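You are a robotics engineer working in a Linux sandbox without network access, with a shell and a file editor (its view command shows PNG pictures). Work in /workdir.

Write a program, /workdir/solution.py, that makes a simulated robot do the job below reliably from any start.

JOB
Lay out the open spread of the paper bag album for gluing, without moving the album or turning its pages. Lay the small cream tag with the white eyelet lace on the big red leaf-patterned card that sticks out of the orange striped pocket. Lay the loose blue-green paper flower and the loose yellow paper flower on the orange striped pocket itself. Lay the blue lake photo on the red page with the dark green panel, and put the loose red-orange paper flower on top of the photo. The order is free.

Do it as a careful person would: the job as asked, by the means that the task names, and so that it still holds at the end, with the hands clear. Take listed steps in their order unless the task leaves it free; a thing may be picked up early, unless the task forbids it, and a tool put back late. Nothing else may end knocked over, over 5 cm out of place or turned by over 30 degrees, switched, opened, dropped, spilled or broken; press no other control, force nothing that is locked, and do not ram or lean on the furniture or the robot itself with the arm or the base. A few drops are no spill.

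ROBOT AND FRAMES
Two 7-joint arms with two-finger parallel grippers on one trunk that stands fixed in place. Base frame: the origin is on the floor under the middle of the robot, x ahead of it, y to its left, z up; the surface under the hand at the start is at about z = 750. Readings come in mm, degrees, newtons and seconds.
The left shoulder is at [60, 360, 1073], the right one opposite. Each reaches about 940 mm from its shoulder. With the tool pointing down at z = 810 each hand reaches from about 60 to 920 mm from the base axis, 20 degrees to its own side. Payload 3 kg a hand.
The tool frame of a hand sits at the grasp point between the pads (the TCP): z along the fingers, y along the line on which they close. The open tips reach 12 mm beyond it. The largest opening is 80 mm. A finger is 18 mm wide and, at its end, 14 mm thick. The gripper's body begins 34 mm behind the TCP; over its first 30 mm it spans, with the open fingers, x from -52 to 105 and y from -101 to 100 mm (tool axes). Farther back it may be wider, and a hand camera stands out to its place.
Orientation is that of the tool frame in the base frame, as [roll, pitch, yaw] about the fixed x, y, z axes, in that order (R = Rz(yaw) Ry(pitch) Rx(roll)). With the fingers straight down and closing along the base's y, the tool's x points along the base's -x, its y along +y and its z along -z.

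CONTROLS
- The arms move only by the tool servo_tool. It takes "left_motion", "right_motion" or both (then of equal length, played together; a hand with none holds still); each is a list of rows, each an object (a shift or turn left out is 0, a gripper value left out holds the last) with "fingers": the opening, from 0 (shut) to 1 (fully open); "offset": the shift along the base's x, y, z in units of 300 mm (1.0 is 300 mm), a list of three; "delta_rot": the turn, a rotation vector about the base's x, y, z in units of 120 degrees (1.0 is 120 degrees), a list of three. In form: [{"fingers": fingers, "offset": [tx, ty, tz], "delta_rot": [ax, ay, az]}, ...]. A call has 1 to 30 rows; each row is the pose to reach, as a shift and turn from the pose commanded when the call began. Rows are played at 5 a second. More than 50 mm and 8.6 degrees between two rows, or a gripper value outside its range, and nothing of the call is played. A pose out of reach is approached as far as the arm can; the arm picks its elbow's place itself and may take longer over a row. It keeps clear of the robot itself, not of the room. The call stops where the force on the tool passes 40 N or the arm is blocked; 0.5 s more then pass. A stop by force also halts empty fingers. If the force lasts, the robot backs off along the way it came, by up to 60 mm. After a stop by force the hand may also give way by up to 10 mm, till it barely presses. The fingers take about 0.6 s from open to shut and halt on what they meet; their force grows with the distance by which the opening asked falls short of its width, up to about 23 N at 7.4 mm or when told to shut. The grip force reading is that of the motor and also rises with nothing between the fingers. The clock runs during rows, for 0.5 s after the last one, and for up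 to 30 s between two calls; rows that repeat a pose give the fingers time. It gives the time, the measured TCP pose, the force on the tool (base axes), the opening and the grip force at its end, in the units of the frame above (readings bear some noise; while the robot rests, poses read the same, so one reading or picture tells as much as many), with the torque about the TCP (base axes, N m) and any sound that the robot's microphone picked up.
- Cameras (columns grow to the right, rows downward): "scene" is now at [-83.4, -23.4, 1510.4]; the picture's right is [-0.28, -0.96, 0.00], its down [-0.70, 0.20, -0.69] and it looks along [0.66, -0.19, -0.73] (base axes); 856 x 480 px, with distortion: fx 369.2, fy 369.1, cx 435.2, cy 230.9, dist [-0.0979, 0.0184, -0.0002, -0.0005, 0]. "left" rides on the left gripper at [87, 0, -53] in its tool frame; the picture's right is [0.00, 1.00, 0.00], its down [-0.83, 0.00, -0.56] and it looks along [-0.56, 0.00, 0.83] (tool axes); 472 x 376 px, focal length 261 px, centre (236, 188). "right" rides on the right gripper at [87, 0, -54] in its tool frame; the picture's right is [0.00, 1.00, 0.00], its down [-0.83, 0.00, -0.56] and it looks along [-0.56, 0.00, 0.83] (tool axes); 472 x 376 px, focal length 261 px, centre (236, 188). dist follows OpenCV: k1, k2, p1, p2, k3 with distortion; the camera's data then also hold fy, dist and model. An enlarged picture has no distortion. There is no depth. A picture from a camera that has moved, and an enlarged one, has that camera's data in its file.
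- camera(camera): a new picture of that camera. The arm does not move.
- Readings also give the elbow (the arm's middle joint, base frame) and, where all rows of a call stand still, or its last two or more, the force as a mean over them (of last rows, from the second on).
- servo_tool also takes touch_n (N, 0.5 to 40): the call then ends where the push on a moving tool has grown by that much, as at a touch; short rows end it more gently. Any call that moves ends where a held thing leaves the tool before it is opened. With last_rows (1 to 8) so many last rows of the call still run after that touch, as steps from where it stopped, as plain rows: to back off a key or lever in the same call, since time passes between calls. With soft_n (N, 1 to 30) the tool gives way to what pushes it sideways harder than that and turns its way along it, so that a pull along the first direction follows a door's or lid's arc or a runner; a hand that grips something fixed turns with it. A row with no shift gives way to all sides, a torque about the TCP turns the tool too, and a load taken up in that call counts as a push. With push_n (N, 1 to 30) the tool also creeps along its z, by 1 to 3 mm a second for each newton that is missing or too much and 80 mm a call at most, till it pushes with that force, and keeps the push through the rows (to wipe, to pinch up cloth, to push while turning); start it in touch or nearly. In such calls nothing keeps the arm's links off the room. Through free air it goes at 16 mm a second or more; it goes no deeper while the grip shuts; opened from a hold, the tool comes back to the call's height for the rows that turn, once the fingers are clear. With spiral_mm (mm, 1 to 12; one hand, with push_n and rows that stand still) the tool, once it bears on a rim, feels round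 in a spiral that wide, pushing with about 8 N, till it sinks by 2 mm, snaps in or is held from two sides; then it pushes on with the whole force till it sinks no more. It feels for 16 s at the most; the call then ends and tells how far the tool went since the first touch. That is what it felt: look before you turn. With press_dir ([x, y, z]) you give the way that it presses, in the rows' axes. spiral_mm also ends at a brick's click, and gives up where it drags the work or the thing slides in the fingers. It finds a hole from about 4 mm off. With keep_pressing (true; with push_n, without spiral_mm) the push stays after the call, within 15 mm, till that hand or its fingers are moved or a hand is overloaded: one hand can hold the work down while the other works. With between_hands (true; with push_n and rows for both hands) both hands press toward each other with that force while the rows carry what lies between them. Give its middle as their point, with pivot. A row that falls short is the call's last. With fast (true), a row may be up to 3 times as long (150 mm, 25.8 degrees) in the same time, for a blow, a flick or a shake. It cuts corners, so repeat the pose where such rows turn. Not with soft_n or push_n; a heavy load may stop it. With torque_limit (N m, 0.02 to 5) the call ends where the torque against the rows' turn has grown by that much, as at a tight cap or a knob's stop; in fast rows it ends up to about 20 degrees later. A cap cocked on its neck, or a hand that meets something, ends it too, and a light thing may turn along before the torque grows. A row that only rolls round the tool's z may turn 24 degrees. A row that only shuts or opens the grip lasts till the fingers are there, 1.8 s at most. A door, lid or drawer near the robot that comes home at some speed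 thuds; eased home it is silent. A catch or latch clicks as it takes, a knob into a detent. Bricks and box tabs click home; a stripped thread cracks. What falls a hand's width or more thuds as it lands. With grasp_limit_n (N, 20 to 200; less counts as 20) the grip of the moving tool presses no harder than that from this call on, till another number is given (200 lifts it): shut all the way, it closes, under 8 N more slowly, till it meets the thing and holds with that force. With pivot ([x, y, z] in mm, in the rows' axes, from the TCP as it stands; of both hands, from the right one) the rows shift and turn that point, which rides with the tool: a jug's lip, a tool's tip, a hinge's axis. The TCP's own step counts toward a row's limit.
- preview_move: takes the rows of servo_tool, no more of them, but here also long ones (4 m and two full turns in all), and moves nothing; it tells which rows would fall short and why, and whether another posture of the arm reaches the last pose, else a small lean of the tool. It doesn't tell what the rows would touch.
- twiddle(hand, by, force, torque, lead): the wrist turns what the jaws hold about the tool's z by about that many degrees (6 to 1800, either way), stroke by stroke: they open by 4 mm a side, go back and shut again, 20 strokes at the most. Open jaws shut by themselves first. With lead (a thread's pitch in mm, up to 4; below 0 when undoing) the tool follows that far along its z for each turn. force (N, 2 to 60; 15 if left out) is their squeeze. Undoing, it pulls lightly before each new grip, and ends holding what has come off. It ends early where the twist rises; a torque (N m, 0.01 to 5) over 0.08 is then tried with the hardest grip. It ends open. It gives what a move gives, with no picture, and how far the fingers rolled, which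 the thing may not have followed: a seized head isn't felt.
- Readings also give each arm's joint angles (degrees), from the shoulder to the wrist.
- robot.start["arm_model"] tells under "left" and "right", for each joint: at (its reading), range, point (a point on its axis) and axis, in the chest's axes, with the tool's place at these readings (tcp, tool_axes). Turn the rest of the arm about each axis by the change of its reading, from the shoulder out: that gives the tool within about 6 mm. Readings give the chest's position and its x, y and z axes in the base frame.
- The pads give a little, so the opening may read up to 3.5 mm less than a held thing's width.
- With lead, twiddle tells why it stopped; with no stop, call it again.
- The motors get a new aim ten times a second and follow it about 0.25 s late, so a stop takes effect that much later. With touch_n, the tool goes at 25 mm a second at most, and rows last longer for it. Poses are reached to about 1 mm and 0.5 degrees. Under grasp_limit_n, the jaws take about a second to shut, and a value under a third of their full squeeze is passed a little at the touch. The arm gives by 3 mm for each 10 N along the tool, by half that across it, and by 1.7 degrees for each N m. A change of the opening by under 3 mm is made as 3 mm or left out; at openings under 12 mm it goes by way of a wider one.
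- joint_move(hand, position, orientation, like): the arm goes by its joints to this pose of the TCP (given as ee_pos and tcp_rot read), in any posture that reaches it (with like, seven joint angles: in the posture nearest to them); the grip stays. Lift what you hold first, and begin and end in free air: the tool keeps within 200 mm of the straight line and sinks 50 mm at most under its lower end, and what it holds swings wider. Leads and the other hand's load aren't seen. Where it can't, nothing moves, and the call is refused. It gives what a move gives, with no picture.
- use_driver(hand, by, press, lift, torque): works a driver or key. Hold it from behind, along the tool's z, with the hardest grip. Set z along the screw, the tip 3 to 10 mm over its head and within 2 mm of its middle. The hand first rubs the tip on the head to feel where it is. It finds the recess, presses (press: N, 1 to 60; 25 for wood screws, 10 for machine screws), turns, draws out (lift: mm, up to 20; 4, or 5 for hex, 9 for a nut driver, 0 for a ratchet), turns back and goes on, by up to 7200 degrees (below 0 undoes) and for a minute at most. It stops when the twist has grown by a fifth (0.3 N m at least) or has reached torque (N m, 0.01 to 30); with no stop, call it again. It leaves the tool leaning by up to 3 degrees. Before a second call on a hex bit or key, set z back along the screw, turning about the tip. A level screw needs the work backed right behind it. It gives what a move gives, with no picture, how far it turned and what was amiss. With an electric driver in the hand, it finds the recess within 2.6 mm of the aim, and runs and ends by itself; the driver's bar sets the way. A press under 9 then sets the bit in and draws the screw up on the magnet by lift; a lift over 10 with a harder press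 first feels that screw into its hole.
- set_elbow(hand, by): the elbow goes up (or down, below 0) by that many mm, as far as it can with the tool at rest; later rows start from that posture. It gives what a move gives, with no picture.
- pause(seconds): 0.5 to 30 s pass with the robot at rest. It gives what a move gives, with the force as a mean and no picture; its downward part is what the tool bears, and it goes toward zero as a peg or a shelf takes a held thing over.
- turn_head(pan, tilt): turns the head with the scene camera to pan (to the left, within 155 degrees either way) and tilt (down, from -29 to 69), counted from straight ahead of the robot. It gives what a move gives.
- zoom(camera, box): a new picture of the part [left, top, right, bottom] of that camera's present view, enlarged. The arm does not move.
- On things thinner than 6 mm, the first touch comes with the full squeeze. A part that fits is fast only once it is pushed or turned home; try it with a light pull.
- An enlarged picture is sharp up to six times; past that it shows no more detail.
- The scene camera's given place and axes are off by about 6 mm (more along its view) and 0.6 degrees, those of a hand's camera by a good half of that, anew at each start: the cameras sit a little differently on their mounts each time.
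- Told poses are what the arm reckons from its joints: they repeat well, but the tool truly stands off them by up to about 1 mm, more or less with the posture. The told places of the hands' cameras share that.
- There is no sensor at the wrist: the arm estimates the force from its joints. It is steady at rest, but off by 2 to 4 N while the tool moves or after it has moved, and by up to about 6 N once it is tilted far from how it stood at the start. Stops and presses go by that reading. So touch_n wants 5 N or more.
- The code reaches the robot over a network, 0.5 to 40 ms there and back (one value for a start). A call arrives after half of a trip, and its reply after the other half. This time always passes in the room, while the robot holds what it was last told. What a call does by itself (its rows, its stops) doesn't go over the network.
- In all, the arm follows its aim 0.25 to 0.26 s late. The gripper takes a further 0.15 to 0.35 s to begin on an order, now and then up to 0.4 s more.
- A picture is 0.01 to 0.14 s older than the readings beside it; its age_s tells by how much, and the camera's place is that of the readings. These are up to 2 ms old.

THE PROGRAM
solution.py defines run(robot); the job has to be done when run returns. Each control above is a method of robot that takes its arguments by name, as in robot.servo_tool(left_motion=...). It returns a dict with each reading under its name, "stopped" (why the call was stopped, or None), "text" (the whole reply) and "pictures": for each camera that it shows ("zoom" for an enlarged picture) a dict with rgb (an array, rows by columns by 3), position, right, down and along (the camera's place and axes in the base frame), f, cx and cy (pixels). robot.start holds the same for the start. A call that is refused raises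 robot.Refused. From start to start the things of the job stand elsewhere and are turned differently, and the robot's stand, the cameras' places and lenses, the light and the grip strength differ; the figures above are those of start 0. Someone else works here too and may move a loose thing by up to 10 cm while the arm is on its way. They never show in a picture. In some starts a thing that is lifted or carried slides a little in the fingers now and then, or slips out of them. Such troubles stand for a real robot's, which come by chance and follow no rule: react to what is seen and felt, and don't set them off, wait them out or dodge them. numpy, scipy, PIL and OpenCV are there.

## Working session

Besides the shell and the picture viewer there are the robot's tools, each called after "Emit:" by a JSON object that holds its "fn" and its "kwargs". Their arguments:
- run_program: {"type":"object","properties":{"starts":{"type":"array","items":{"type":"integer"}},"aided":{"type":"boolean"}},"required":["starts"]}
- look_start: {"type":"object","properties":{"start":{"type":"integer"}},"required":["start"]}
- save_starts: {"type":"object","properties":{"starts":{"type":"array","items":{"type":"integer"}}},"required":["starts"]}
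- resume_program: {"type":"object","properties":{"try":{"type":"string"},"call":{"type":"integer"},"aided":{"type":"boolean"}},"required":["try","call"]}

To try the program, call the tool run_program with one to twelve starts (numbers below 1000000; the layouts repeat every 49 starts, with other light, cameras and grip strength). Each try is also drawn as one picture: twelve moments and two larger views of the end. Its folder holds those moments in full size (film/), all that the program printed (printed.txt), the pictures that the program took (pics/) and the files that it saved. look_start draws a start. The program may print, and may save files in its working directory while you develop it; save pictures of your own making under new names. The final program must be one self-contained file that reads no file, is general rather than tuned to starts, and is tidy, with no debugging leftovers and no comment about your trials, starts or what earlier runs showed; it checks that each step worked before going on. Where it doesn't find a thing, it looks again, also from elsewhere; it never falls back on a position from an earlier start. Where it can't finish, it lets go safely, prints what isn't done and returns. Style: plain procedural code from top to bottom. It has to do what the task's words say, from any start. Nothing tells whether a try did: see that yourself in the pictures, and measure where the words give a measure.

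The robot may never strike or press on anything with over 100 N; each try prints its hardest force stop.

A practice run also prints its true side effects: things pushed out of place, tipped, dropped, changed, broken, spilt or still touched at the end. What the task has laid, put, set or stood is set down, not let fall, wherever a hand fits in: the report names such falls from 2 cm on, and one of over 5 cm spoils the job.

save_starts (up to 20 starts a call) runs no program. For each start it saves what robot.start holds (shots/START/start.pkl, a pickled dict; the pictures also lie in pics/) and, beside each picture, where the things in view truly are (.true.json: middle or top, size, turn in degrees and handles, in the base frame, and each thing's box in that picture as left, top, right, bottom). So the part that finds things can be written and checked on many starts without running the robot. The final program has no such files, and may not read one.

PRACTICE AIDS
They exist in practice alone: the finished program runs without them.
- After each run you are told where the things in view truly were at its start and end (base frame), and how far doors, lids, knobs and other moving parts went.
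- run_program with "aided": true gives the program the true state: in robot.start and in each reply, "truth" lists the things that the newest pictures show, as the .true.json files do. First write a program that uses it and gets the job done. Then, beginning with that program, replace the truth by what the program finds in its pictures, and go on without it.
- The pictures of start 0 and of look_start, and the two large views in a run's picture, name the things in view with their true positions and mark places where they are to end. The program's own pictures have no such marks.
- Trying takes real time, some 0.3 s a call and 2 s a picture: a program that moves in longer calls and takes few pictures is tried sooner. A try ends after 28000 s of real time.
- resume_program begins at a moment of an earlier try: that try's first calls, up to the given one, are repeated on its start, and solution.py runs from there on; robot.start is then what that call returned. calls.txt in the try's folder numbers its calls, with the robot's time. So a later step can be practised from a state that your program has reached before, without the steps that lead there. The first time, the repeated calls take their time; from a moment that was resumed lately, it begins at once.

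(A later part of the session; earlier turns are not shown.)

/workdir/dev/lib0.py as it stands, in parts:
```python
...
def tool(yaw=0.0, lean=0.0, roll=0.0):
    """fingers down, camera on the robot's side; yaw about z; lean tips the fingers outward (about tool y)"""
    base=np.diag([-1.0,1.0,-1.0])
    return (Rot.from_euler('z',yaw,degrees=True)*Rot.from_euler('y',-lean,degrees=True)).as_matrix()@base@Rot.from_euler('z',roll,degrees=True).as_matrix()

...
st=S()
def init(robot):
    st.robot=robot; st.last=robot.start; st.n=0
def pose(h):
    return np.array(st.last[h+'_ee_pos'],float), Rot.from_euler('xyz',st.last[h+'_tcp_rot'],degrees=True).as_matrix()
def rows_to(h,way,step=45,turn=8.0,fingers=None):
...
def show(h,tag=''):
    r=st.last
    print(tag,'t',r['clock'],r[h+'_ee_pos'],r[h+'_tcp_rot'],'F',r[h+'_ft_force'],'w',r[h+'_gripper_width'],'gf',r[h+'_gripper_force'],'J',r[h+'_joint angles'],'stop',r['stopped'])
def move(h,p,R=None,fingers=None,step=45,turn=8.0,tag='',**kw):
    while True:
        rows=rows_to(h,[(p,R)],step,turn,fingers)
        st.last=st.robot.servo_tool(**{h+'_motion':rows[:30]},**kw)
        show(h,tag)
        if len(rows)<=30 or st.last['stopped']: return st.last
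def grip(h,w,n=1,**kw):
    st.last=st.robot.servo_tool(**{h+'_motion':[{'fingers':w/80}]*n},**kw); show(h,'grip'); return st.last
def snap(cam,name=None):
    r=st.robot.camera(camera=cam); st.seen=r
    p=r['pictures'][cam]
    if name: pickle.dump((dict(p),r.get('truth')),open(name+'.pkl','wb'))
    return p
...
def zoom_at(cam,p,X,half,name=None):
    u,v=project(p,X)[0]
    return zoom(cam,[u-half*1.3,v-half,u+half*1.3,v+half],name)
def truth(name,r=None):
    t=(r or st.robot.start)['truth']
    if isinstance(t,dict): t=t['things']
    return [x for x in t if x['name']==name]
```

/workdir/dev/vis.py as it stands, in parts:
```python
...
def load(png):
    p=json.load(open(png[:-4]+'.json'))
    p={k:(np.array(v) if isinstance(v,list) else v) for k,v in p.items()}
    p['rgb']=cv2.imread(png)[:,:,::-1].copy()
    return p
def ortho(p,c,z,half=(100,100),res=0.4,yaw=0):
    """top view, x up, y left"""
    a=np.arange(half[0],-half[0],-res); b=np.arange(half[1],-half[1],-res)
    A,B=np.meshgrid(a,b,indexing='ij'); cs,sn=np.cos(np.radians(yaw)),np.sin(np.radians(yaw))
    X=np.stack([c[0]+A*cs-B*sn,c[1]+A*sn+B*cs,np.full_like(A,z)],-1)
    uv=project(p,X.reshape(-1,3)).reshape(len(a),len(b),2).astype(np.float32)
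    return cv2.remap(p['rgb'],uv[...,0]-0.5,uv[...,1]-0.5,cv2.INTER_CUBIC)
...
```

View /workdir/tmp/s.png

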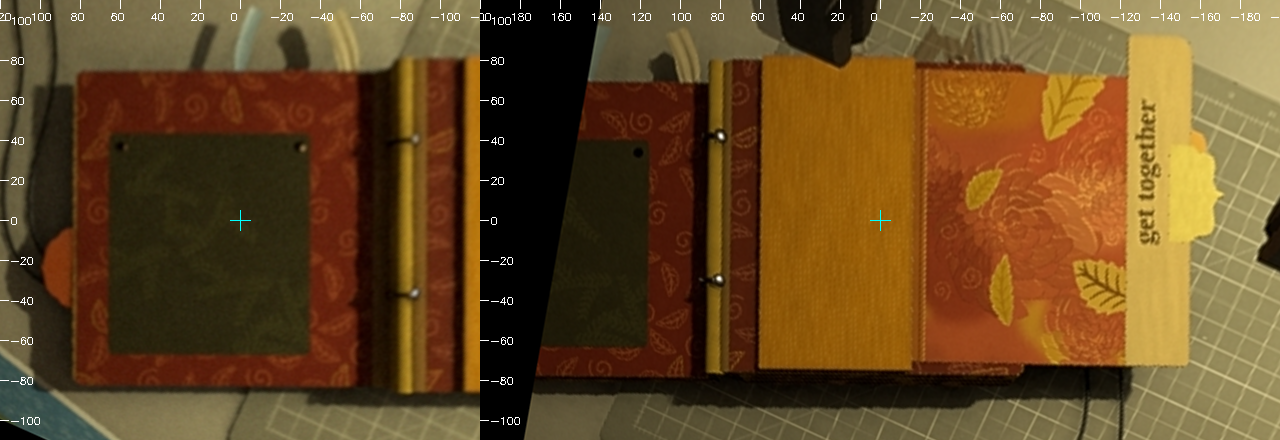

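```bash
cd /workdir; cat > dev/e2.py <<'E'
def run(robot):
    init(robot)
    r=robot.turn_head(pan=0,tilt=69); print(r['pictures'].keys())
    snap('scene')
    r=robot.turn_head(pan=0,tilt=50)
    tag=truth('lace tag')[0]; fl=truth('paper flower')
    h='right'
    f=np.array(fl[1]['centre'])
    R=tool(10,25)
    move(h,f+[0,0,60],R,fingers=50)
    move(h,f+[0,0,25],R,fingers=50)
    snap(h)
    move(h,f+[0,0,0],R,step=3,touch_n=5,tag='touch')
    print(st.last['text'][:300])
    st.last=robot.pause(seconds=0.5); show(h)
    p,_=pose(h)
    move(h,p+[0,0,1.0],R)
    snap(h)
    grip(h,0,grasp_limit_n=20)
    snap(h)
    move(h,p+[0,0,60],R)
    snap(h); print(truth('paper flower',st.seen))
    move(h,[760,-80,850],R)
    move(h,[760,-80,806],R)
    snap(h); print(truth('paper flower',st.seen))
    move(h,[760,-80,790],R,step=3,touch_n=5,tag='touch')
    snap(h); print(truth('paper flower',st.seen))
    grip(h,46)
    move(h,[740,-80,860],R)
    snap(h); print(truth('paper flower',st.seen))
    rows=rows_to('left',[([370,100,760],tool(-30,90,90))],step=200,turn=30)
    r=robot.preview_move(left_motion=rows); print(r)
E
cat dev/lib0.py dev/e2.py > solution.py
```

```text
(no output)
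```

Emit:
{"fn": "run_program", "kwargs": {"starts": [0], "aided": true}}

```text
start 0: the program ran to its end; ended at 18 s after 23 calls; force stops 0; side effects: none; picture: runs/005_start0/film.png
truly, at the start (base frame, mm): paper flower middle [489.0, 13.0, 752.0], turned -59.0 degrees; striped album page middle [810.0, -83.0, 782.0], turned to -0.0 degrees (shut 0.0, open 180.0); lace tag middle [601.0, -426.0, 751.0], turned 179.0 degrees; floral pull-out card middle [854.0, -161.0, 784.0], turned -66.0 degrees; old lake photo middle [595.0, 125.0, 750.0], turned 76.0 degrees; red album page middle [744.0, 63.0, 766.0], turned to 180.5 degrees (shut 0.0, open 180.0); paper flower middle [427.0, -152.0, 752.0], turned 84.0 degrees; paper flower middle [508.0, -178.0, 752.0], turned 166.0 degrees; eyelet lace middle [547.0, -427.0, 754.0], its own corners [[574.0, -413.0, 759.0], [523.0, -409.0, 754.0], [519.0, -439.0, 755.0], [574.0, -443.0, 757.0]], 72% lying open; chipboard card middle [695.0, 295.0, 750.0], turned -87.0 degrees; album tie middle [743.0, 181.0, 752.0]; album tie middle [762.0, 174.0, 752.0]; journal card middle [735.0, 80.0, 766.0], turned 114.0 degrees; album cover middle [742.0, 63.0, 756.0], turned to 180.5 degrees (shut 0.0, open 180.0); chipboard card middle [790.0, 300.0, 750.0], turned -94.0 degrees; rubber stamp middle [675.0, -525.0, 764.0], turned -84.0 degrees
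truly, at the end (base frame, mm): paper flower middle [489.0, 13.0, 752.0], turned -59.0 degrees; striped album page middle [810.0, -82.0, 782.0], turned to -0.0 degrees (shut 0.0, open 180.0); lace tag middle [601.0, -426.0, 751.0], turned 179.0 degrees; floral pull-out card middle [854.0, -161.0, 784.0], turned -66.0 degrees; old lake photo middle [595.0, 125.0, 750.0], turned 76.0 degrees; red album page middle [744.0, 63.0, 766.0], turned to 180.5 degrees (shut 0.0, open 180.0); paper flower middle [761.0, -79.0, 790.0], turned 82.0 degrees; paper flower middle [508.0, -178.0, 752.0], turned 166.0 degrees; olive album page middle [807.0, -83.0, 773.0], turned to -0.0 degrees (shut 0.0, open 180.0); brown album page middle [808.0, -83.0, 764.0], turned to -0.0 degrees (shut 0.0, open 180.0); paper bag album middle [806.0, -80.0, 767.0], turned -66.0 degrees; album tie middle [759.0, -207.0, 753.0]; album cover middle [742.0, 63.0, 756.0], turned to 180.5 degrees (shut 0.0, open 180.0); journal card middle [735.0, 80.0, 766.0], turned 114.0 degrees; album tie middle [778.0, -230.0, 753.0]; grid craft mat middle [809.0, -229.0, 751.0], turned -90.0 degrees
truly, parts that move: striped album page turns from 0 (shut) to 180 (open) degrees: -0 at the start, -0 to -0 on the way, -0 at the end; red album page turns from 0 (shut) to 180 (open) degrees: 180.5 at the start, 180.5 to 180.5 on the way, 180.5 at the end; album cover turns from 0 (shut) to 180 (open) degrees: 180.5 at the start, 180.5 to 180.5 on the way, 180.5 at the end; olive album page turns from 0 (shut) to 180 (open) degrees: -0 at the start, -0 to -0 on the way, -0 at the end; brown album page turns from 0 (shut) to 180 (open) degrees: -0 at the start, -0 to -0 on the way, -0 at the end
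shut_open': [0.0, 180.0]}, {'name': 'lace tag', 'centre': [601.0, -426.0, 751.0], 'size': [76.0, 40.0, 1.0], 'yaw': 179.0, 'tilt': 0, 'foot_top_z': [750.0, 751.0]}, {'name': 'floral pull-out card', 'centre': [854.0, -161.0, 784.0], 'size': [174.0, 166.0, 1.0], 'yaw': -66.0, 'tilt': 1, 'foot_top_z': [781.0, 787.0], 'handles': [[887.0, -227.0, 782.0]]}, {'name': 'old lake photo', 'centre': [595.0, 125.0, 750.0], 'size': [102.0, 76.0, 1.0], 'yaw': 76.0, 'tilt': 0, 'foot_top_z': [750.0, 751.0]}, {'name': 'red album page', 'centre': [744.0, 63.0, 766.0], 'handles': [[669.0, 109.0, 766.0]], 'moves': 'turns', 'axis': [-0.91, -0.41, 0.0], 'pivot': [775.0, -10.0, 779.0], 'now': 180.5, 'shut_open': [0.0, 180.0]}, {'name': 'paper flower', 'centre': [761.0, -79.0, 790.0], 'size': [36.0, 34.0, 5.0], 'yaw': 82.0, 'tilt': 0, 'foot_top_z': [788.0, 793.0]}, {'name': 'paper flower', 'centre': [508.0, -178.0, 752.0], 'size': [36.0, 34.0, 5.0], 'yaw': 166.0, 'tilt': 0, 'foot_top_z': [750.0, 755.0]}, {'name': 'olive album page', 'centre': [807.0, -83.0, 773.0], 'handles': [[793.0, -168.0, 773.0]], 'moves': 'turns', 'axis': [-0.91, -0.41, 0.0], 'pivot': [775.0, -10.0, 779.0], 'now': -0.0, 'shut_open': [0.0, 180.0]}, {'name': 'brown album page', 'centre': [808.0, -83.0, 764.0], 'handles': [[793.0, -168.0, 764.0]], 'moves': 'turns', 'axis': [-0.91, -0.41, 0.0], 'pivot': [775.0, -10.0, 779.0], 'now': -0.0, 'shut_open': [0.0, 180.0]}, {'name': 'paper bag album', 'centre': [806.0, -80.0, 767.0], 'size': [160.0, 156.0, 30.0], 'yaw': -66.0, 'tilt': 0, 'foot_top_z': [752.0, 782.0]}, {'name': 'album tie', 'centre': [759.0, -207.0, 753.0], 'corners': [[809.0, -206.0, 753.0], [813.0, -165.0, 755.0], [694.0, -172.0, 753.0], [719.0, -218.0, 753.0]], 'top_z': 755.0}, {'name': 'album cover', 'centre': [742.0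, 63.0, 756.0], 'handles': [[669.0, 109.0, 757.0]], 'moves': 'turns', 'axis': [-0.91, -0.41, 0.0], 'pivot': [775.0, -10.0, 779.0], 'now': 180.5, 'shut_open': [0.0, 180.0]}, {'name': 'journal card', 'centre': [735.0, 80.0, 766.0], 'size': [150.0, 136.0, 1.0], 'yaw': 114.0, 'tilt': 179, 'foot_top_z': [765.0, 767.0], 'handles': [[690.0, 132.0, 765.0]]}, {'name': 'album tie', 'centre': [778.0, -230.0, 753.0], 'corners': [[829.0, -200.0, 753.0], [820.0, -162.0, 755.0], [690.0, -246.0, 753.0], [715.0, -258.0, 753.0]], 'top_z': 755.0}, {'name': 'grid craft mat', 'centre': [809.0, -229.0, 751.0], 'size': [490.0, 337.0, 2.0], 'yaw': -90.0, 'tilt': 0, 'foot_top_z': [750.0, 752.0]}], 'pictures': {}}
```

```bash
cd /workdir; cut -c1-520 runs/005_start0/printed.txt | sed "s/'size': \[36.0, 34.0, 5.0\], //g; s/'name': 'paper flower', //g"; python3 dev/vis.py runs/005_start0 4 400
```

```text
dict_keys([])
 t 5.4 [426.5, -151.8, 812.0] [-179.8, 25.2, -170.0] F [0.1, -2.5, 0.2] w 50.0 gf 0.0 J [-26.9, 21.1, 47.0, 148.1, -116.5, 19.5, 118.5] stop None
 t 6.3 [428.1, -152.5, 777.3] [179.5, 24.8, -170.3] F [0.4, -2.3, 0.9] w 50.0 gf 0.1 J [-31.0, 32.2, 49.3, 146.3, -122.8, 27.2, 118.9] stop None
touch t 8.2 [426.1, -152.0, 765.3] [-179.9, 24.6, -169.9] F [-0.6, -1.2, 0.6] w 50.0 gf 0.0 J [-37.6, 40.0, 54.5, 146.8, -123.7, 34.6, 114.1] stop stopped in row 6 (right hand): the force on the tool changed by as much as was asked; the commanded pose now lies on the row's line, as far along as the tool got
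clock: 8.2
left_ee_pos: [626.3, 203.1, 999.8]
left_tcp_rot: [-180.0, 0.0, -180.0]
left_ft_force: [0.6, 1.5, -0.3]
left_wrist_torque: [-0.45, -0.15, 0.08]
left_gripper_width: 79.9
left_gripper_force: 0.0
left_joint angles: [10.5, 11.1, 5.2, 115.2, -1.2, 53.7, 16.3]
left_elbow: [198.0, 327.0, 1367.1]

 t 9.2 [427.0, -152.0, 765.4] [-179.9, 25.1, -169.9] F [-1.0, -1.3, 0.9] w 50.0 gf 0.1 J [-37.6, 40.1, 54.6, 146.8, -124.4, 34.9, 114.7] stop None
 t 9.9 [426.8, -151.8, 766.5] [-179.9, 25.1, -169.9] F [-0.8, -1.2, 0.1] w 50.0 gf 0.0 J [-39.2, 41.2, 55.9, 147.1, -124.1, 36.1, 113.5] stop None
grip t 11.2 [426.8, -152.1, 766.4] [-179.9, 25.1, -169.9] F [-0.7, -1.0, 0.3] w 33.3 gf 18.2 J [-39.2, 41.2, 55.9, 147.1, -124.2, 36.0, 113.6] stop None
 t 12.3 [427.5, -152.1, 825.1] [179.6, 24.6, -170.1] F [-0.1, -2.2, -0.7] w 33.3 gf 18.1 J [-50.3, 32.4, 68.3, 151.0, -111.8, 30.8, 105.4] stop None
[{'centre': [489.0, 13.0, 752.0], 'yaw': -59.0, 'tilt': 0, 'foot_top_z': [750.0, 755.0]}, {'centre': [428.0, -151.0, 812.0], 'yaw': 82.0, 'tilt': 1, 'foot_top_z': [809.0, 814.0]}, {'centre': [508.0, -178.0, 752.0], 'yaw': 166.0, 'tilt': 0, 'foot_top_z': [750.0, 755.0]}]
 t 14.6 [759.7, -80.1, 849.6] [180.0, 25.2, -169.8] F [-0.1, -0.9, -0.2] w 33.3 gf 17.9 J [-21.7, 63.6, 56.0, 89.9, -83.3, 43.1, 56.7] stop None
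 t 15.3 [760.3, -79.9, 806.9] [-179.7, 24.9, -170.1] F [0.7, -1.3, 3.4] w 33.3 gf 18.5 J [-18.9, 66.9, 52.2, 87.2, -85.6, 40.9, 58.6] stop None
[{'centre': [489.0, 13.0, 752.0], 'yaw': -59.0, 'tilt': 0, 'foot_top_z': [750.0, 755.0]}, {'centre': [761.0, -79.0, 793.0], 'yaw': 82.0, 'tilt': 0, 'foot_top_z': [790.0, 795.0]}, {'centre': [508.0, -178.0, 752.0], 'yaw': 166.0, 'tilt': 0, 'foot_top_z': [750.0, 755.0]}]
touch t 16.4 [760.0, -80.1, 804.0] [-179.6, 24.8, -170.1] F [0.6, -0.7, 4.3] w 33.3 gf 18.5 J [-18.7, 67.1, 51.9, 87.1, -85.6, 40.7, 58.6] stop stopped in row 3 (right hand): the force on the tool changed by as much as was asked; the commanded pose now lies on the row's line, as far along as the tool got
[{'centre': [489.0, 13.0, 752.0], 'yaw': -59.0, 'tilt': 0, 'foot_top_z': [750.0, 755.0]}, {'centre': [761.0, -79.0, 790.0], 'yaw': 82.0, 'tilt': 0, 'foot_top_z': [788.0, 793.0]}, {'centre': [508.0, -178.0, 752.0], 'yaw': 166.0, 'tilt': 0, 'foot_top_z': [750.0, 755.0]}]
grip t 17.4 [760.0, -80.1, 804.0] [-179.6, 24.8, -170.1] F [0.2, -1.0, 3.8] w 46.2 gf 0.0 J [-18.7, 67.1, 51.9, 87.1, -85.6, 40.7, 58.6] stop None
 t 18.3 [740.1, -79.5, 859.0] [179.8, 25.2, -169.9] F [0.9, -1.3, 0.0] w 46.2 gf 0.0 J [-22.7, 59.3, 55.1, 94.9, -82.1, 41.3, 59.2] stop None
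[{'centre': [489.0, 13.0, 752.0], 'yaw': -59.0, 'tilt': 0, 'foot_top_z': [750.0, 755.0]}, {'centre': [761.0, -79.0, 790.0], 'yaw': 82.0, 'tilt': 0, 'foot_top_z': [788.0, 793.0]}, {'centre': [508.0, -178.0, 752.0], 'yaw': 166.0, 'tilt': 0, 'foot_top_z': [750.0, 755.0]}]
{'stopped': None, 'text': "left hand would fall short: row 5 (row 5: the arm would meet the robot's body; short by 19.0 mm and 7.0 degrees; no clear posture reaches the last pose from here; it does with the tool turned by [8.0, 13.0, 0.0] degrees about the base axes)", 'left hand would fall short': "row 5 (row 5: the arm would meet the robot's body; short by 19.0 mm and 7.0 degrees; no clear posture reaches the last pose from here; it does with the tool turned by [8.0, 13.0, 0.0] degrees about the base axes)", 'tru
```

View /workdir/tmp/s.png

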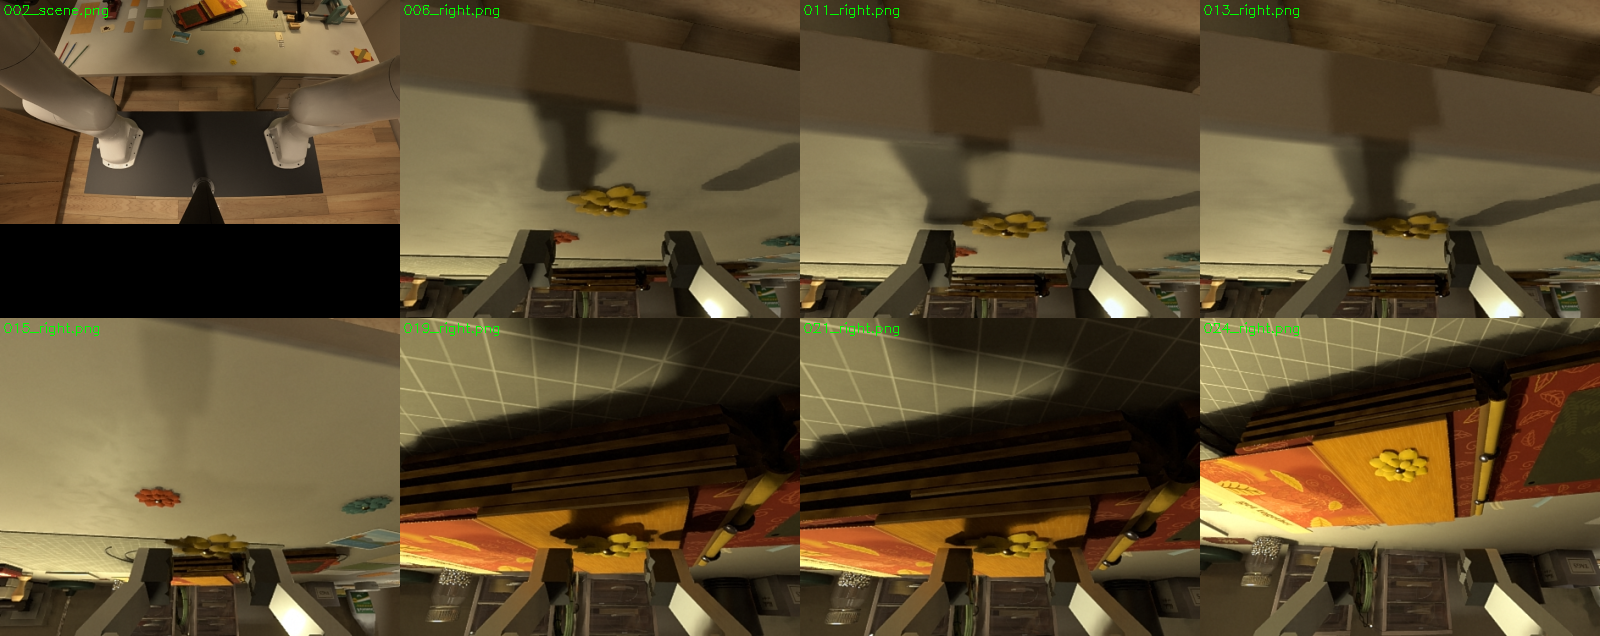

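```bash
cd /workdir; cat > tmp/o.py <<'E'
import sys; sys.path.insert(0,'dev')
from vis import *
a=load('runs/005_start0/pics/002_scene.png'); print({k:v for k,v in a.items() if k!='rgb'})
im=ortho(a,[400,0],745,(600,800),1.5).copy()
for x in range(-100,1000,100):
    r=int((1000-x)/1.5); cv2.line(im,(0,r),(2000,r),(0,255,255),1); cv2.putText(im,str(x),(5,r-3),0,0.4,(255,255,255),1)
for y in range(-700,800,100):
    c=int((800-y)/1.5); cv2.line(im,(c,0),(c,10),(0,255,255),1); cv2.putText(im,str(y),(c-10,22),0,0.4,(255,255,255),1)
cv2.imwrite('tmp/s.png',np.clip(im[:,:,::-1]*1.4,0,255).astype(np.uint8))
E
python3 tmp/o.py
```

```text
{'position': array([-1.0590e+02,  1.0000e-01,  1.4828e+03]), 'right': array([ 8.e-04, -1.e+00,  0.e+00]), 'down': array([-9.316e-01, -8.000e-04, -3.636e-01]), 'along': array([ 3.636e-01,  3.000e-04, -9.316e-01]), 'f': 369.2, 'cx': 435.2, 'cy': 230.9, 'fy': 369.1, 'dist': array([-0.0979,  0.0184, -0.0002, -0.0005,  0.    ]), 'model': 'radial', 'age_s': 0.027}
```

View /workdir/tmp/s.png

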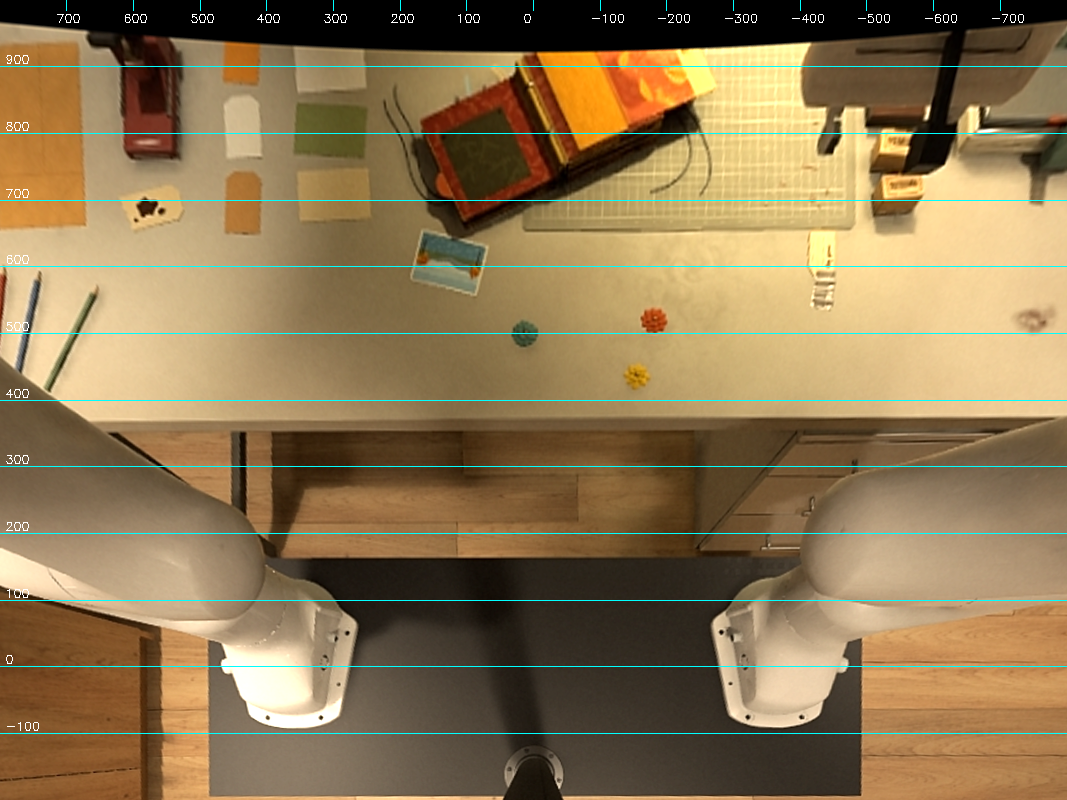

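```bash
cd /workdir; cat > dev/kin.py <<'E'
import numpy as np
from scipy.spatial.transform import Rotation as Rot
def spin(a,t):
    K=np.array([[0,-a[2],a[1]],[a[2],0,-a[0]],[-a[1],a[0],0]])
    return np.eye(3)+np.sin(t)*K+(1-np.cos(t))*K@K
def make_arm(start,h):
    m=start['arm_model'][h]; c=np.array(start['chest position'])
    ax=np.array(m['axis']); ax/=np.linalg.norm(ax,axis=1)[:,None]
    return dict(at=np.array(m['at']),lim=np.array(m['range']),pt=np.array(m['point'])+c,ax=ax,tcp=np.array(m['tcp'])+c,R=Rot.from_matrix(np.array(m['tool_axes']).T).as_matrix())
def fk(a,q):
    R=np.eye(3); t=np.zeros(3); P=[];A=[]
    for i in range(7):
        p=R@a['pt'][i]+t; x=R@a['ax'][i]; P.append(p);A.append(x)
        Q=spin(x,np.radians(q[i]-a['at'][i])); R=Q@R; t=Q@(t-p)+p
    return R@a['tcp']+t,R@a['R'],np.array(P),np.array(A)
def ik(a,p,R,q0,it=80,margin=3,pref=None):
    q=np.array(q0,float); lo,hi=a['lim'][:,0]+margin,a['lim'][:,1]-margin
    for k in range(it):
        t,T,P,A=fk(a,q)
        e=np.r_[p-t,200*Rot.from_matrix(R@T.T).as_rotvec()]
        if np.linalg.norm(e)<0.3 and (pref is None or k>30): return q
        J=np.vstack([np.cross(A,t-P).T,200*A.T])
        Ji=J.T@np.linalg.inv(J@J.T+100*np.eye(6))
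        d=np.degrees(Ji@e)
        if pref is not None and k<30: d+=(np.eye(7)-np.linalg.pinv(J)@J)@(pref-q)*0.2
        d*=min(1,15/max(np.abs(d).max(),1e-9))
        q=np.clip(q+d,lo,hi)
    return None
E
cat > tmp/k.py <<'E'
import sys,pickle; sys.path.insert(0,'dev')
from kin import *
from lib0 import tool
np.set_printoptions(precision=0,suppress=True,linewidth=200)
s=pickle.load(open('shots/0/start.pkl','rb'))
A={h:make_arm(s,h) for h in('left','right')}
a=A['right']
print(fk(a,[-37.6, 40.0, 54.5, 146.8, -123.7, 34.6, 114.1])[0], fk(A['left'],[17.4, 66.1, 6.9, 27.9, -0.9, 100.5, 21.1])[0])
rng=np.random.default_rng(0)
def box_d(P,lo,hi): return np.linalg.norm(np.maximum(np.maximum(lo-P,P-hi),0),axis=-1)
def clear(a,q,edge):
    t,T,P,Ax=fk(a,q)
    pts=[P[4],P[6]+T[:,2]*-107,P[6]+T[:,2]*-140,P[6]-T[:,2]*50,P[6],P[4]+(P[3]-P[4])*0.3,P[3],P[4]+Ax[5]*40,P[4]-Ax[5]*40]
    pts=np.array(pts); r=np.array([55,50,42,48,45,55,65,50,50])
    d1=(box_d(pts,np.array([-200,-490,0]),np.array([160,490,740]))-r).min()
    d2=(box_d(pts,np.array([edge,-1000,720]),np.array([1500,1000,750]))-r).min()
    d3=min((box_d(pts,np.array([60,y,740]),np.array([60,y,1073]))-r-75).min() for y in(360,-360))
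    return d1,d2,d3
def R_of(psi,alpha,up):
    z=np.array([np.cos(np.radians(psi)),np.sin(np.radians(psi)),0]); y=np.array([0,0,up]); x=np.cross(y,z)
    return Rot.from_euler('y',alpha,degrees=True).as_matrix()@np.stack([x,y,z],1)
edge=315
for h,sg in(('right',1),):
  a=A[h]
  for y in(0,150,300):
    for psi,al in((0,20),(30,15),(30,25),(45,20),(60,0),(60,20)):
      for up in(1,-1):
        R=R_of(sg*psi,al,up); p=np.array([edge-22,y,750+90*np.sin(np.radians(al))])
        best=None
        for k in range(25):
            q=ik(a,p,R,rng.uniform(*a['lim'].T)*0.7+a['lim'].mean(1)*0.3,margin=8)
            if q is None: continue
            c=clear(a,q,edge); m=np.minimum(q-a['lim'][:,0],a['lim'][:,1]-q).min()
            sc=min(min(c),30)+min(m,30)-abs(q[2])*0.05
            if best is None or sc>best[0]: best=(sc,q,np.array(c),m)
        print(h,y,psi,al,up,'camx',np.sign(R[0,0]),None if best is None else (best[1],best[2],round(best[3])))
E
time python3 tmp/k.py
```

```text
[ 426. -152.  765.] [756.  94. 961.]
right 0 0 20 1 camx 0.0 (array([ 94.,  31., -14., 143., -95.,  62., -96.]), array([ 40.,  88., 186.]), 31)
right 0 0 20 -1 camx 0.0 (array([110.,  34., -29., 143., -91.,  54.,  84.]), array([ 39.,  88., 186.]), 31)
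right 0 30 15 1 camx -1.0 (array([ -39.,  -58.,  131.,  148., -123.,   45.,  -51.]), array([ 19.,  70., 125.]), 26)
right 0 30 15 -1 camx 1.0 (array([  99.,   35.,  -19.,  152., -132.,   72.,  109.]), array([ 19.,  70., 125.]), 10)
right 0 30 25 1 camx -1.0 (array([  69.,   24.,    1.,  156., -142.,   68.,  -78.]), array([ 56.,  80., 127.]), 18)
right 0 30 25 -1 camx 1.0 (array([  63.,   24.,    6.,  156., -143.,   70.,  101.]), array([ 56.,  80., 127.]), 18)
right 0 45 20 1 camx -1.0 (array([ -31.,  -67.,  129.,  152., -141.,   51.,  -23.]), array([36., 59., 87.]), 22)
right 0 45 20 -1 camx 1.0 (array([ -20.,  -82.,  128.,  150., -141.,   40., -189.]), array([36., 59., 87.]), 17)
right 0 60 0 1 camx -1.0 (array([ -23.,   73.,   36.,  148.,  127.,   77., -138.]), array([-26.,   4.,  73.]), 26)
right 0 60 0 -1 camx 1.0 (array([-24.,  74.,  37., 148., 126.,  76.,  41.]), array([-26.,   3.,  72.]), 25)
right 0 60 20 1 camx -1.0 (array([ -26.,   63.,   46.,  155.,  142.,   67., -120.]), array([34., 39., 77.]), 19)
right 0 60 20 -1 camx 1.0 (array([ 138.,   66.,  -45.,  157., -149.,   78., -201.]), array([34., 39., 77.]), 8)
right 150 0 20 1 camx 0.0 (array([  97.,   42.,  -15.,  119.,  -83.,   60., -113.]), array([40., 88., 88.]), 55)
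right 150 0 20 -1 camx 0.0 (array([  57.,   45.,   26.,  119., -101.,   84.,   67.]), array([39., 88., 89.]), 52)
right 150 30 15 1 camx -1.0 (array([ 118.,   49.,  -37.,  128., -119.,   49.,  -77.]), array([ 19.,  70., 142.]), 45)
right 150 30 15 -1 camx 1.0 (array([  81.,   39.,   -2.,  130., -129.,   69.,   90.]), array([ 19.,  70., 161.]), 29)
right 150 30 25 1 camx -1.0 (array([  78.,   33.,   -3.,  132., -131.,   57.,  -88.]), array([ 56.,  80., 165.]), 33)
right 150 30 25 -1 camx 1.0 (array([ 146.,   84.,  -66.,  118., -142.,    5., -201.]), array([ 56.,  80., 106.]), 8)
right 150 45 20 1 camx -1.0 (array([ -54.,  -53.,  135.,  131., -143.,   48.,  -51.]), array([ 36.,  59., 175.]), 21)
right 150 45 20 -1 camx 1.0 (array([ 148.,   84.,  -61.,  126., -144.,   28., -198.]), array([ 36.,  59., 165.]), 11)
right 150 60 0 1 camx -1.0 (array([ 127.,   68.,  -41.,  131., -141.,   73.,  -54.]), array([-26.,  27., 186.]), 23)
right 150 60 0 -1 camx 1.0 (array([  1.,  75.,  44., 132., 148.,  80.,  44.]), array([-26.,   6., 187.]), 16)
right 150 60 20 1 camx -1.0 (array([ 128.,   59.,  -47.,  135., -156.,   63.,  -35.]), array([ 34.,  39., 186.]), 8)
right 150 60 20 -1 camx 1.0 (array([ 141.,   73.,  -54.,  134., -152.,   55., -201.]), array([ 34.,  39., 186.]), 8)
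right 300 0 20 1 camx 0.0 (array([  84.,   58.,    0.,   86.,  -82.,   71., -129.]), array([ 40.,  88., -57.]), 41)
right 300 0 20 -1 camx 0.0 (array([ 73.,  59.,  14.,  85., -92.,  79.,  51.]), array([ 39.,  88., -56.]), 40)
right 300 30 15 1 camx -1.0 (array([  89.,   52.,  -10.,  101., -118.,   56., -102.]), array([19., 70., 39.]), 46)
right 300 30 15 -1 camx 1.0 (array([  68.,   52.,   14.,  103., -129.,   68.,   70.]), array([19., 70., 49.]), 35)
right 300 30 25 1 camx -1.0 (array([  60.,   49.,   20.,  105., -128.,   60., -111.]), array([56., 80., 53.]), 36)
right 300 30 25 -1 camx 1.0 (array([  70.,   47.,    9.,  104., -123.,   54.,   73.]), array([56., 80., 53.]), 41)
right 300 45 20 1 camx -1.0 (array([ 105.,   55.,  -31.,  104., -136.,   41.,  -74.]), array([36., 59., 56.]), 28)
right 300 45 20 -1 camx 1.0 (array([  90.,   49.,  -15.,  106., -140.,   49.,   97.]), array([36., 59., 68.]), 22)
right 300 60 0 1 camx -1.0 (array([ -54.,  -82.,  129.,  102., -136.,   50.,  -57.]), array([-26.,  27.,  82.]), 17)
right 300 60 0 -1 camx 1.0 (array([  92.,   58.,  -17.,  107., -156.,   69.,   97.]), array([-26.,  27., 106.]), 8)
right 300 60 20 1 camx -1.0 (array([ -44.,  -91.,  116.,  103., -150.,   32.,  -14.]), array([34., 39., 74.]), 8)
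right 300 60 20 -1 camx 1.0 None
real	0m10.589s
user	0m10.642s
sys	0m0.063s
```

```bash
cd /workdir; cat >> dev/lib0.py <<'E'
def tell(*names):
    for n in names:
        for x in truth(n,st.last): print('   ',n,x['centre'],'yaw',x.get('yaw'),'tilt',x.get('tilt'),x.get('foot_top_z',''),x.get('own_corners',''),x.get('lies_open',''))
def scene_at(X,half=30):
    if not hasattr(st,'sc'): st.sc=snap('scene')
    return zoom_at('scene',st.sc,X,half)
def show(h,tag=''):
    r=st.last
    print(tag,'t',r['clock'],r[h+'_ee_pos'],r[h+'_tcp_rot'],'F',r[h+'_ft_force'],'w',r[h+'_gripper_width'],r[h+'_gripper_force'],'J',[int(j) for j in r[h+'_joint angles']],(r['stopped'] or '')[:70])
E
cat > dev/e3.py <<'E'
def run(robot):
    init(robot)
    tag=truth('lace tag')[0]; h='right'
    a=np.radians(tag['yaw']); d=-np.array([np.cos(a),np.sin(a),0])
    g=np.array(tag['centre'])-d*49
    yaw=np.degrees(np.arctan2(d[1],d[0]))
    R=tool(yaw,0)
    move(h,g+[0,0,60],R,fingers=46)
    move(h,g+[0,0,22],R)
    move(h,g+[0,0,0],R,step=3,touch_n=5,tag='touch')
    p,_=pose(h)
    move(h,p+[0,0,0.7],R)
    snap(h)
    grip(h,0)
    snap(h); tell('lace tag','eyelet lace')
    move(h,p+[0,0,30],R,step=10)
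    snap(h); tell('lace tag','eyelet lace')
    move(h,p+[0,0,130],R,step=20)
    snap(h); tell('lace tag','eyelet lace'); scene_at(p+[0,0,100])
    page=np.array(truth('striped album page')[0]['centre']); v=np.array([.911,.411,0]); w=np.array([-.411,.911,0])
    R=tool(24.3,10)
    c=page+w*-68; c[2]=786
    move(h,c+v*30+[0,0,115],R,step=25)
    snap(h); tell('lace tag','eyelet lace'); scene_at(c+[0,0,40])
    for s,z in((25,90),(0,75),(-25,50),(-40,30),(-45,18)):
        move(h,c+v*s+[0,0,z],R,step=8); tell('lace tag')
    snap(h); tell('lace tag','eyelet lace'); scene_at(c)
    grip(h,45,3)
    move(h,c+v*-55+[0,0,80],R,step=15)
    snap(h); tell('lace tag','eyelet lace'); scene_at(c)
E
cat dev/lib0.py dev/e3.py > solution.py
```

```text
(no output)
```

Emit:
{"fn": "run_program", "kwargs": {"starts": [0], "aided": true}}

```text
start 0: the program ran to its end; ended at 23 s after 27 calls; force stops 0; side effects: none; picture: runs/006_start0/film.png
truly, at the start (base frame, mm): paper flower middle [489.0, 13.0, 752.0], turned -59.0 degrees; striped album page middle [810.0, -83.0, 782.0], turned to -0.0 degrees (shut 0.0, open 180.0); lace tag middle [601.0, -426.0, 751.0], turned 179.0 degrees; floral pull-out card middle [854.0, -161.0, 784.0], turned -66.0 degrees; old lake photo middle [595.0, 125.0, 750.0], turned 76.0 degrees; red album page middle [744.0, 63.0, 766.0], turned to 180.5 degrees (shut 0.0, open 180.0); paper flower middle [427.0, -152.0, 752.0], turned 84.0 degrees; paper flower middle [508.0, -178.0, 752.0], turned 166.0 degrees; eyelet lace middle [547.0, -427.0, 754.0], its own corners [[574.0, -413.0, 759.0], [523.0, -409.0, 754.0], [519.0, -439.0, 755.0], [574.0, -443.0, 757.0]], 72% lying open; chipboard card middle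 [695.0, 295.0, 750.0], turned -87.0 degrees; album tie middle [743.0, 181.0, 752.0]; album tie middle [762.0, 174.0, 752.0]; journal card middle [735.0, 80.0, 766.0], turned 114.0 degrees; album cover middle [742.0, 63.0, 756.0], turned to 180.5 degrees (shut 0.0, open 180.0); chipboard card middle [790.0, 300.0, 750.0], turned -94.0 degrees; rubber stamp middle [675.0, -525.0, 764.0], turned -84.0 degrees
truly, at the end (base frame, mm): paper flower middle [489.0, 13.0, 752.0], turned -59.0 degrees; striped album page middle [810.0, -83.0, 782.0], turned to -0.0 degrees (shut 0.0, open 180.0); lace tag middle [839.0, -131.0, 786.0], turned -141.0 degrees; floral pull-out card middle [854.0, -161.0, 784.0], turned -66.0 degrees; old lake photo middle [595.0, 125.0, 750.0], turned 76.0 degrees; red album page middle [744.0, 63.0, 766.0], turned to 180.5 degrees (shut 0.0, open 180.0); paper flower middle [427.0, -152.0, 752.0], turned 84.0 degrees; paper flower middle [508.0, -178.0, 752.0], turned 166.0 degrees; eyelet lace middle [796.0, -164.0, 797.0], its own corners [[807.0, -141.0, 795.0], [783.0, -160.0, 818.0], [791.0, -188.0, 810.0], [818.0, -166.0, 798.0]], 30% lying open; album tie middle [759.0, -207.0, 753.0]; olive album page middle [807.0, -83.0, 773.0], turned to -0.0 degrees (shut 0.0, open 180.0); album tie middle [778.0, -230.0, 753.0]; grid craft mat middle [809.0, -229.0, 751.0], turned -90.0 degrees; brown album page middle [808.0, -83.0, 764.0], turned to -0.0 degrees (shut 0.0, open 180.0); paper bag album middle [806.0, -80.0, 767.0], turned -66.0 degrees; album cover middle [742.0, 63.0, 756.0], turned to 180.5 degrees (shut 0.0, open 180.0)
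truly, parts that move: striped album page turns from 0 (shut) to 180 (open) degrees: -0 at the start, -0 to -0 on the way, -0 at the end; red album page turns from 0 (shut) to 180 (open) degrees: 180.5 at the start, 180.5 to 180.5 on the way, 180.5 at the end; album cover turns from 0 (shut) to 180 (open) degrees: 180.5 at the start, 180.5 to 180.5 on the way, 180.5 at the end; olive album page turns from 0 (shut) to 180 (open) degrees: -0 at the start, -0 to -0 on the way, -0 at the end; brown album page turns from 0 (shut) to 180 (open) degrees: -0 at the start, -0 to -0 on the way, -0 at the end
 [750.0, 783.0]  
    eyelet lace [550.0, -426.0, 788.0] yaw None tilt None  [[574.0, -414.0, 789.0], [533.0, -420.0, 806.0], [535.0, -446.0, 791.0], [568.0, -434.0, 795.0]] 0.24
 t 9.0 [551.7, -424.6, 892.1] [-180.0, -0.1, 179.1] F [0.2, -1.2, -0.7] w 2.0 22.4 J [-5, 8, -2, 138, 0, 33, -6] 
    lace tag [579.0, -421.0, 848.0] yaw -166.0 tilt 67 [812.0, 885.0]  
    eyelet lace [550.0, -426.0, 887.0] yaw None tilt None  [[574.0, -412.0, 883.0], [533.0, -420.0, 905.0], [535.0, -446.0, 890.0], [574.0, -426.0, 890.0]] 0.23
 t 13.2 [865.1, -131.9, 901.4] [179.9, 10.3, -156.0] F [-1.1, -1.2, 1.5] w 2.0 23.1 J [12, 66, 6, 40, -4, 62, -7] 
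    lace tag [885.0, -115.0, 859.0] yaw -128.0 tilt 69 [823.0, 895.0]  
    eyelet lace [865.0, -133.0, 896.0] yaw None tilt None  [[876.0, -109.0, 893.0], [844.0, -136.0, 910.0], [860.0, -158.0, 897.0], [884.0, -119.0, 902.0]] 0.26
 t 14.6 [861.1, -135.4, 875.9] [179.9, 10.2, -155.6] F [0.6, -0.1, 2.0] w 2.0 23.4 J [12, 65, 6, 45, -4, 58, -7] 
    lace tag [878.0, -116.0, 834.0] yaw -117.0 tilt 70 [796.0, 872.0]  
 t 15.9 [837.2, -145.0, 861.0] [-179.8, 9.9, -155.5] F [0.5, -0.4, 2.0] w 2.0 23.0 J [11, 57, 6, 62, -5, 50, -7] 
    lace tag [858.0, -125.0, 820.0] yaw -128.0 tilt 65 [785.0, 856.0]  
 t 17.4 [816.3, -155.4, 836.1] [-179.7, 9.9, -155.5] F [-0.1, -1.1, 1.7] w 2.0 23.2 J [10, 54, 6, 72, -5, 43, -7] 
    lace tag [850.0, -126.0, 808.0] yaw -134.0 tilt 34 [785.0, 830.0]  
 t 18.8 [801.0, -161.0, 815.5] [179.5, 9.9, -156.2] F [0.5, -1.3, 1.9] w 2.0 23.3 J [9, 53, 6, 78, -4, 39, -7] 
    lace tag [841.0, -130.0, 797.0] yaw -139.0 tilt 17 [785.0, 809.0]  
 t 19.7 [797.2, -163.7, 804.5] [-179.7, 10.0, -155.6] F [-0.6, -1.0, 1.9] w 2.0 23.1 J [9, 53, 6, 79, -5, 37, -7] 
    lace tag [838.0, -132.0, 791.0] yaw -139.0 tilt 8 [785.0, 798.0]  
    lace tag [838.0, -132.0, 791.0] yaw -139.0 tilt 8 [785.0, 798.0]  
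    eyelet lace [797.0, -165.0, 800.0] yaw None tilt None  [[808.0, -144.0, 805.0], [776.0, -168.0, 813.0], [792.0, -190.0, 800.0], [815.0, -164.0, 810.0]] 0.26
grip t 21.3 [797.2, -163.8, 804.4] [-179.7, 10.0, -155.6] F [-0.5, -0.8, 2.0] w 44.5 0.1 J [9, 53, 6, 79, -5, 37, -7] 
 t 22.9 [787.5, -166.8, 866.2] [179.8, 10.1, -155.6] F [-0.6, -1.6, -0.6] w 44.5 0.3 J [8, 45, 7, 84, -4, 40, -7] 
    lace tag [839.0, -131.0, 786.0] yaw -141.0 tilt 1 [785.0, 787.0]  
    eyelet lace [796.0, -164.0, 797.0] yaw None tilt None  [[807.0, -141.0, 795.0], [783.0, -160.0, 818.0], [791.0, -188.0, 810.0], [818.0, -166.0, 798.0]] 0.3
```

```bash
cd /workdir; head -9 runs/006_start0/printed.txt; python3 dev/vis.py runs/006_start0 4 380
```

```text
 t 1.9 [551.7, -425.6, 810.8] [-180.0, -0.1, 179.0] F [-1.0, -1.8, 1.1] w 45.9 0.0 J [-5, 20, -1, 137, 1, 22, -7] 
 t 2.6 [552.3, -424.9, 774.0] [-180.0, 0.0, 179.0] F [-0.3, -1.9, 0.4] w 45.9 0.0 J [-6, 25, -1, 136, 1, 17, -7] 
touch t 4.2 [551.8, -424.7, 762.7] [-180.0, 0.0, 179.0] F [0.3, -1.9, 1.6] w 45.9 0.0 J [-6, 27, -1, 135, 2, 16, -8] stopped in row 6 (right hand): the force on the tool changed by as muc
 t 5.0 [551.8, -424.8, 763.7] [-180.0, 0.0, 179.0] F [0.0, -1.7, 0.6] w 45.9 0.0 J [-6, 27, -1, 135, 1, 16, -8] 
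grip t 6.1 [551.8, -424.8, 763.8] [-180.0, 0.0, 179.0] F [0.2, -1.5, 0.8] w 2.0 22.9 J [-6, 27, -1, 135, 1, 16, -8] 
    lace tag [602.0, -426.0, 751.0] yaw 179.0 tilt 1 [750.0, 753.0]  
    eyelet lace [550.0, -427.0, 759.0] yaw None tilt None  [[571.0, -414.0, 762.0], [533.0, -420.0, 777.0], [534.0, -446.0, 763.0], [565.0, -438.0, 765.0]] 0.24
 t 7.3 [551.8, -425.0, 792.5] [-180.0, 0.0, 179.0] F [-0.7, -1.3, -1.3] w 2.0 23.2 J [-5, 22, -1, 137, 1, 20, -7] 
    lace tag [599.0, -425.0, 766.0] yaw -180.0 tilt 25 [750.0, 783.0]  
```

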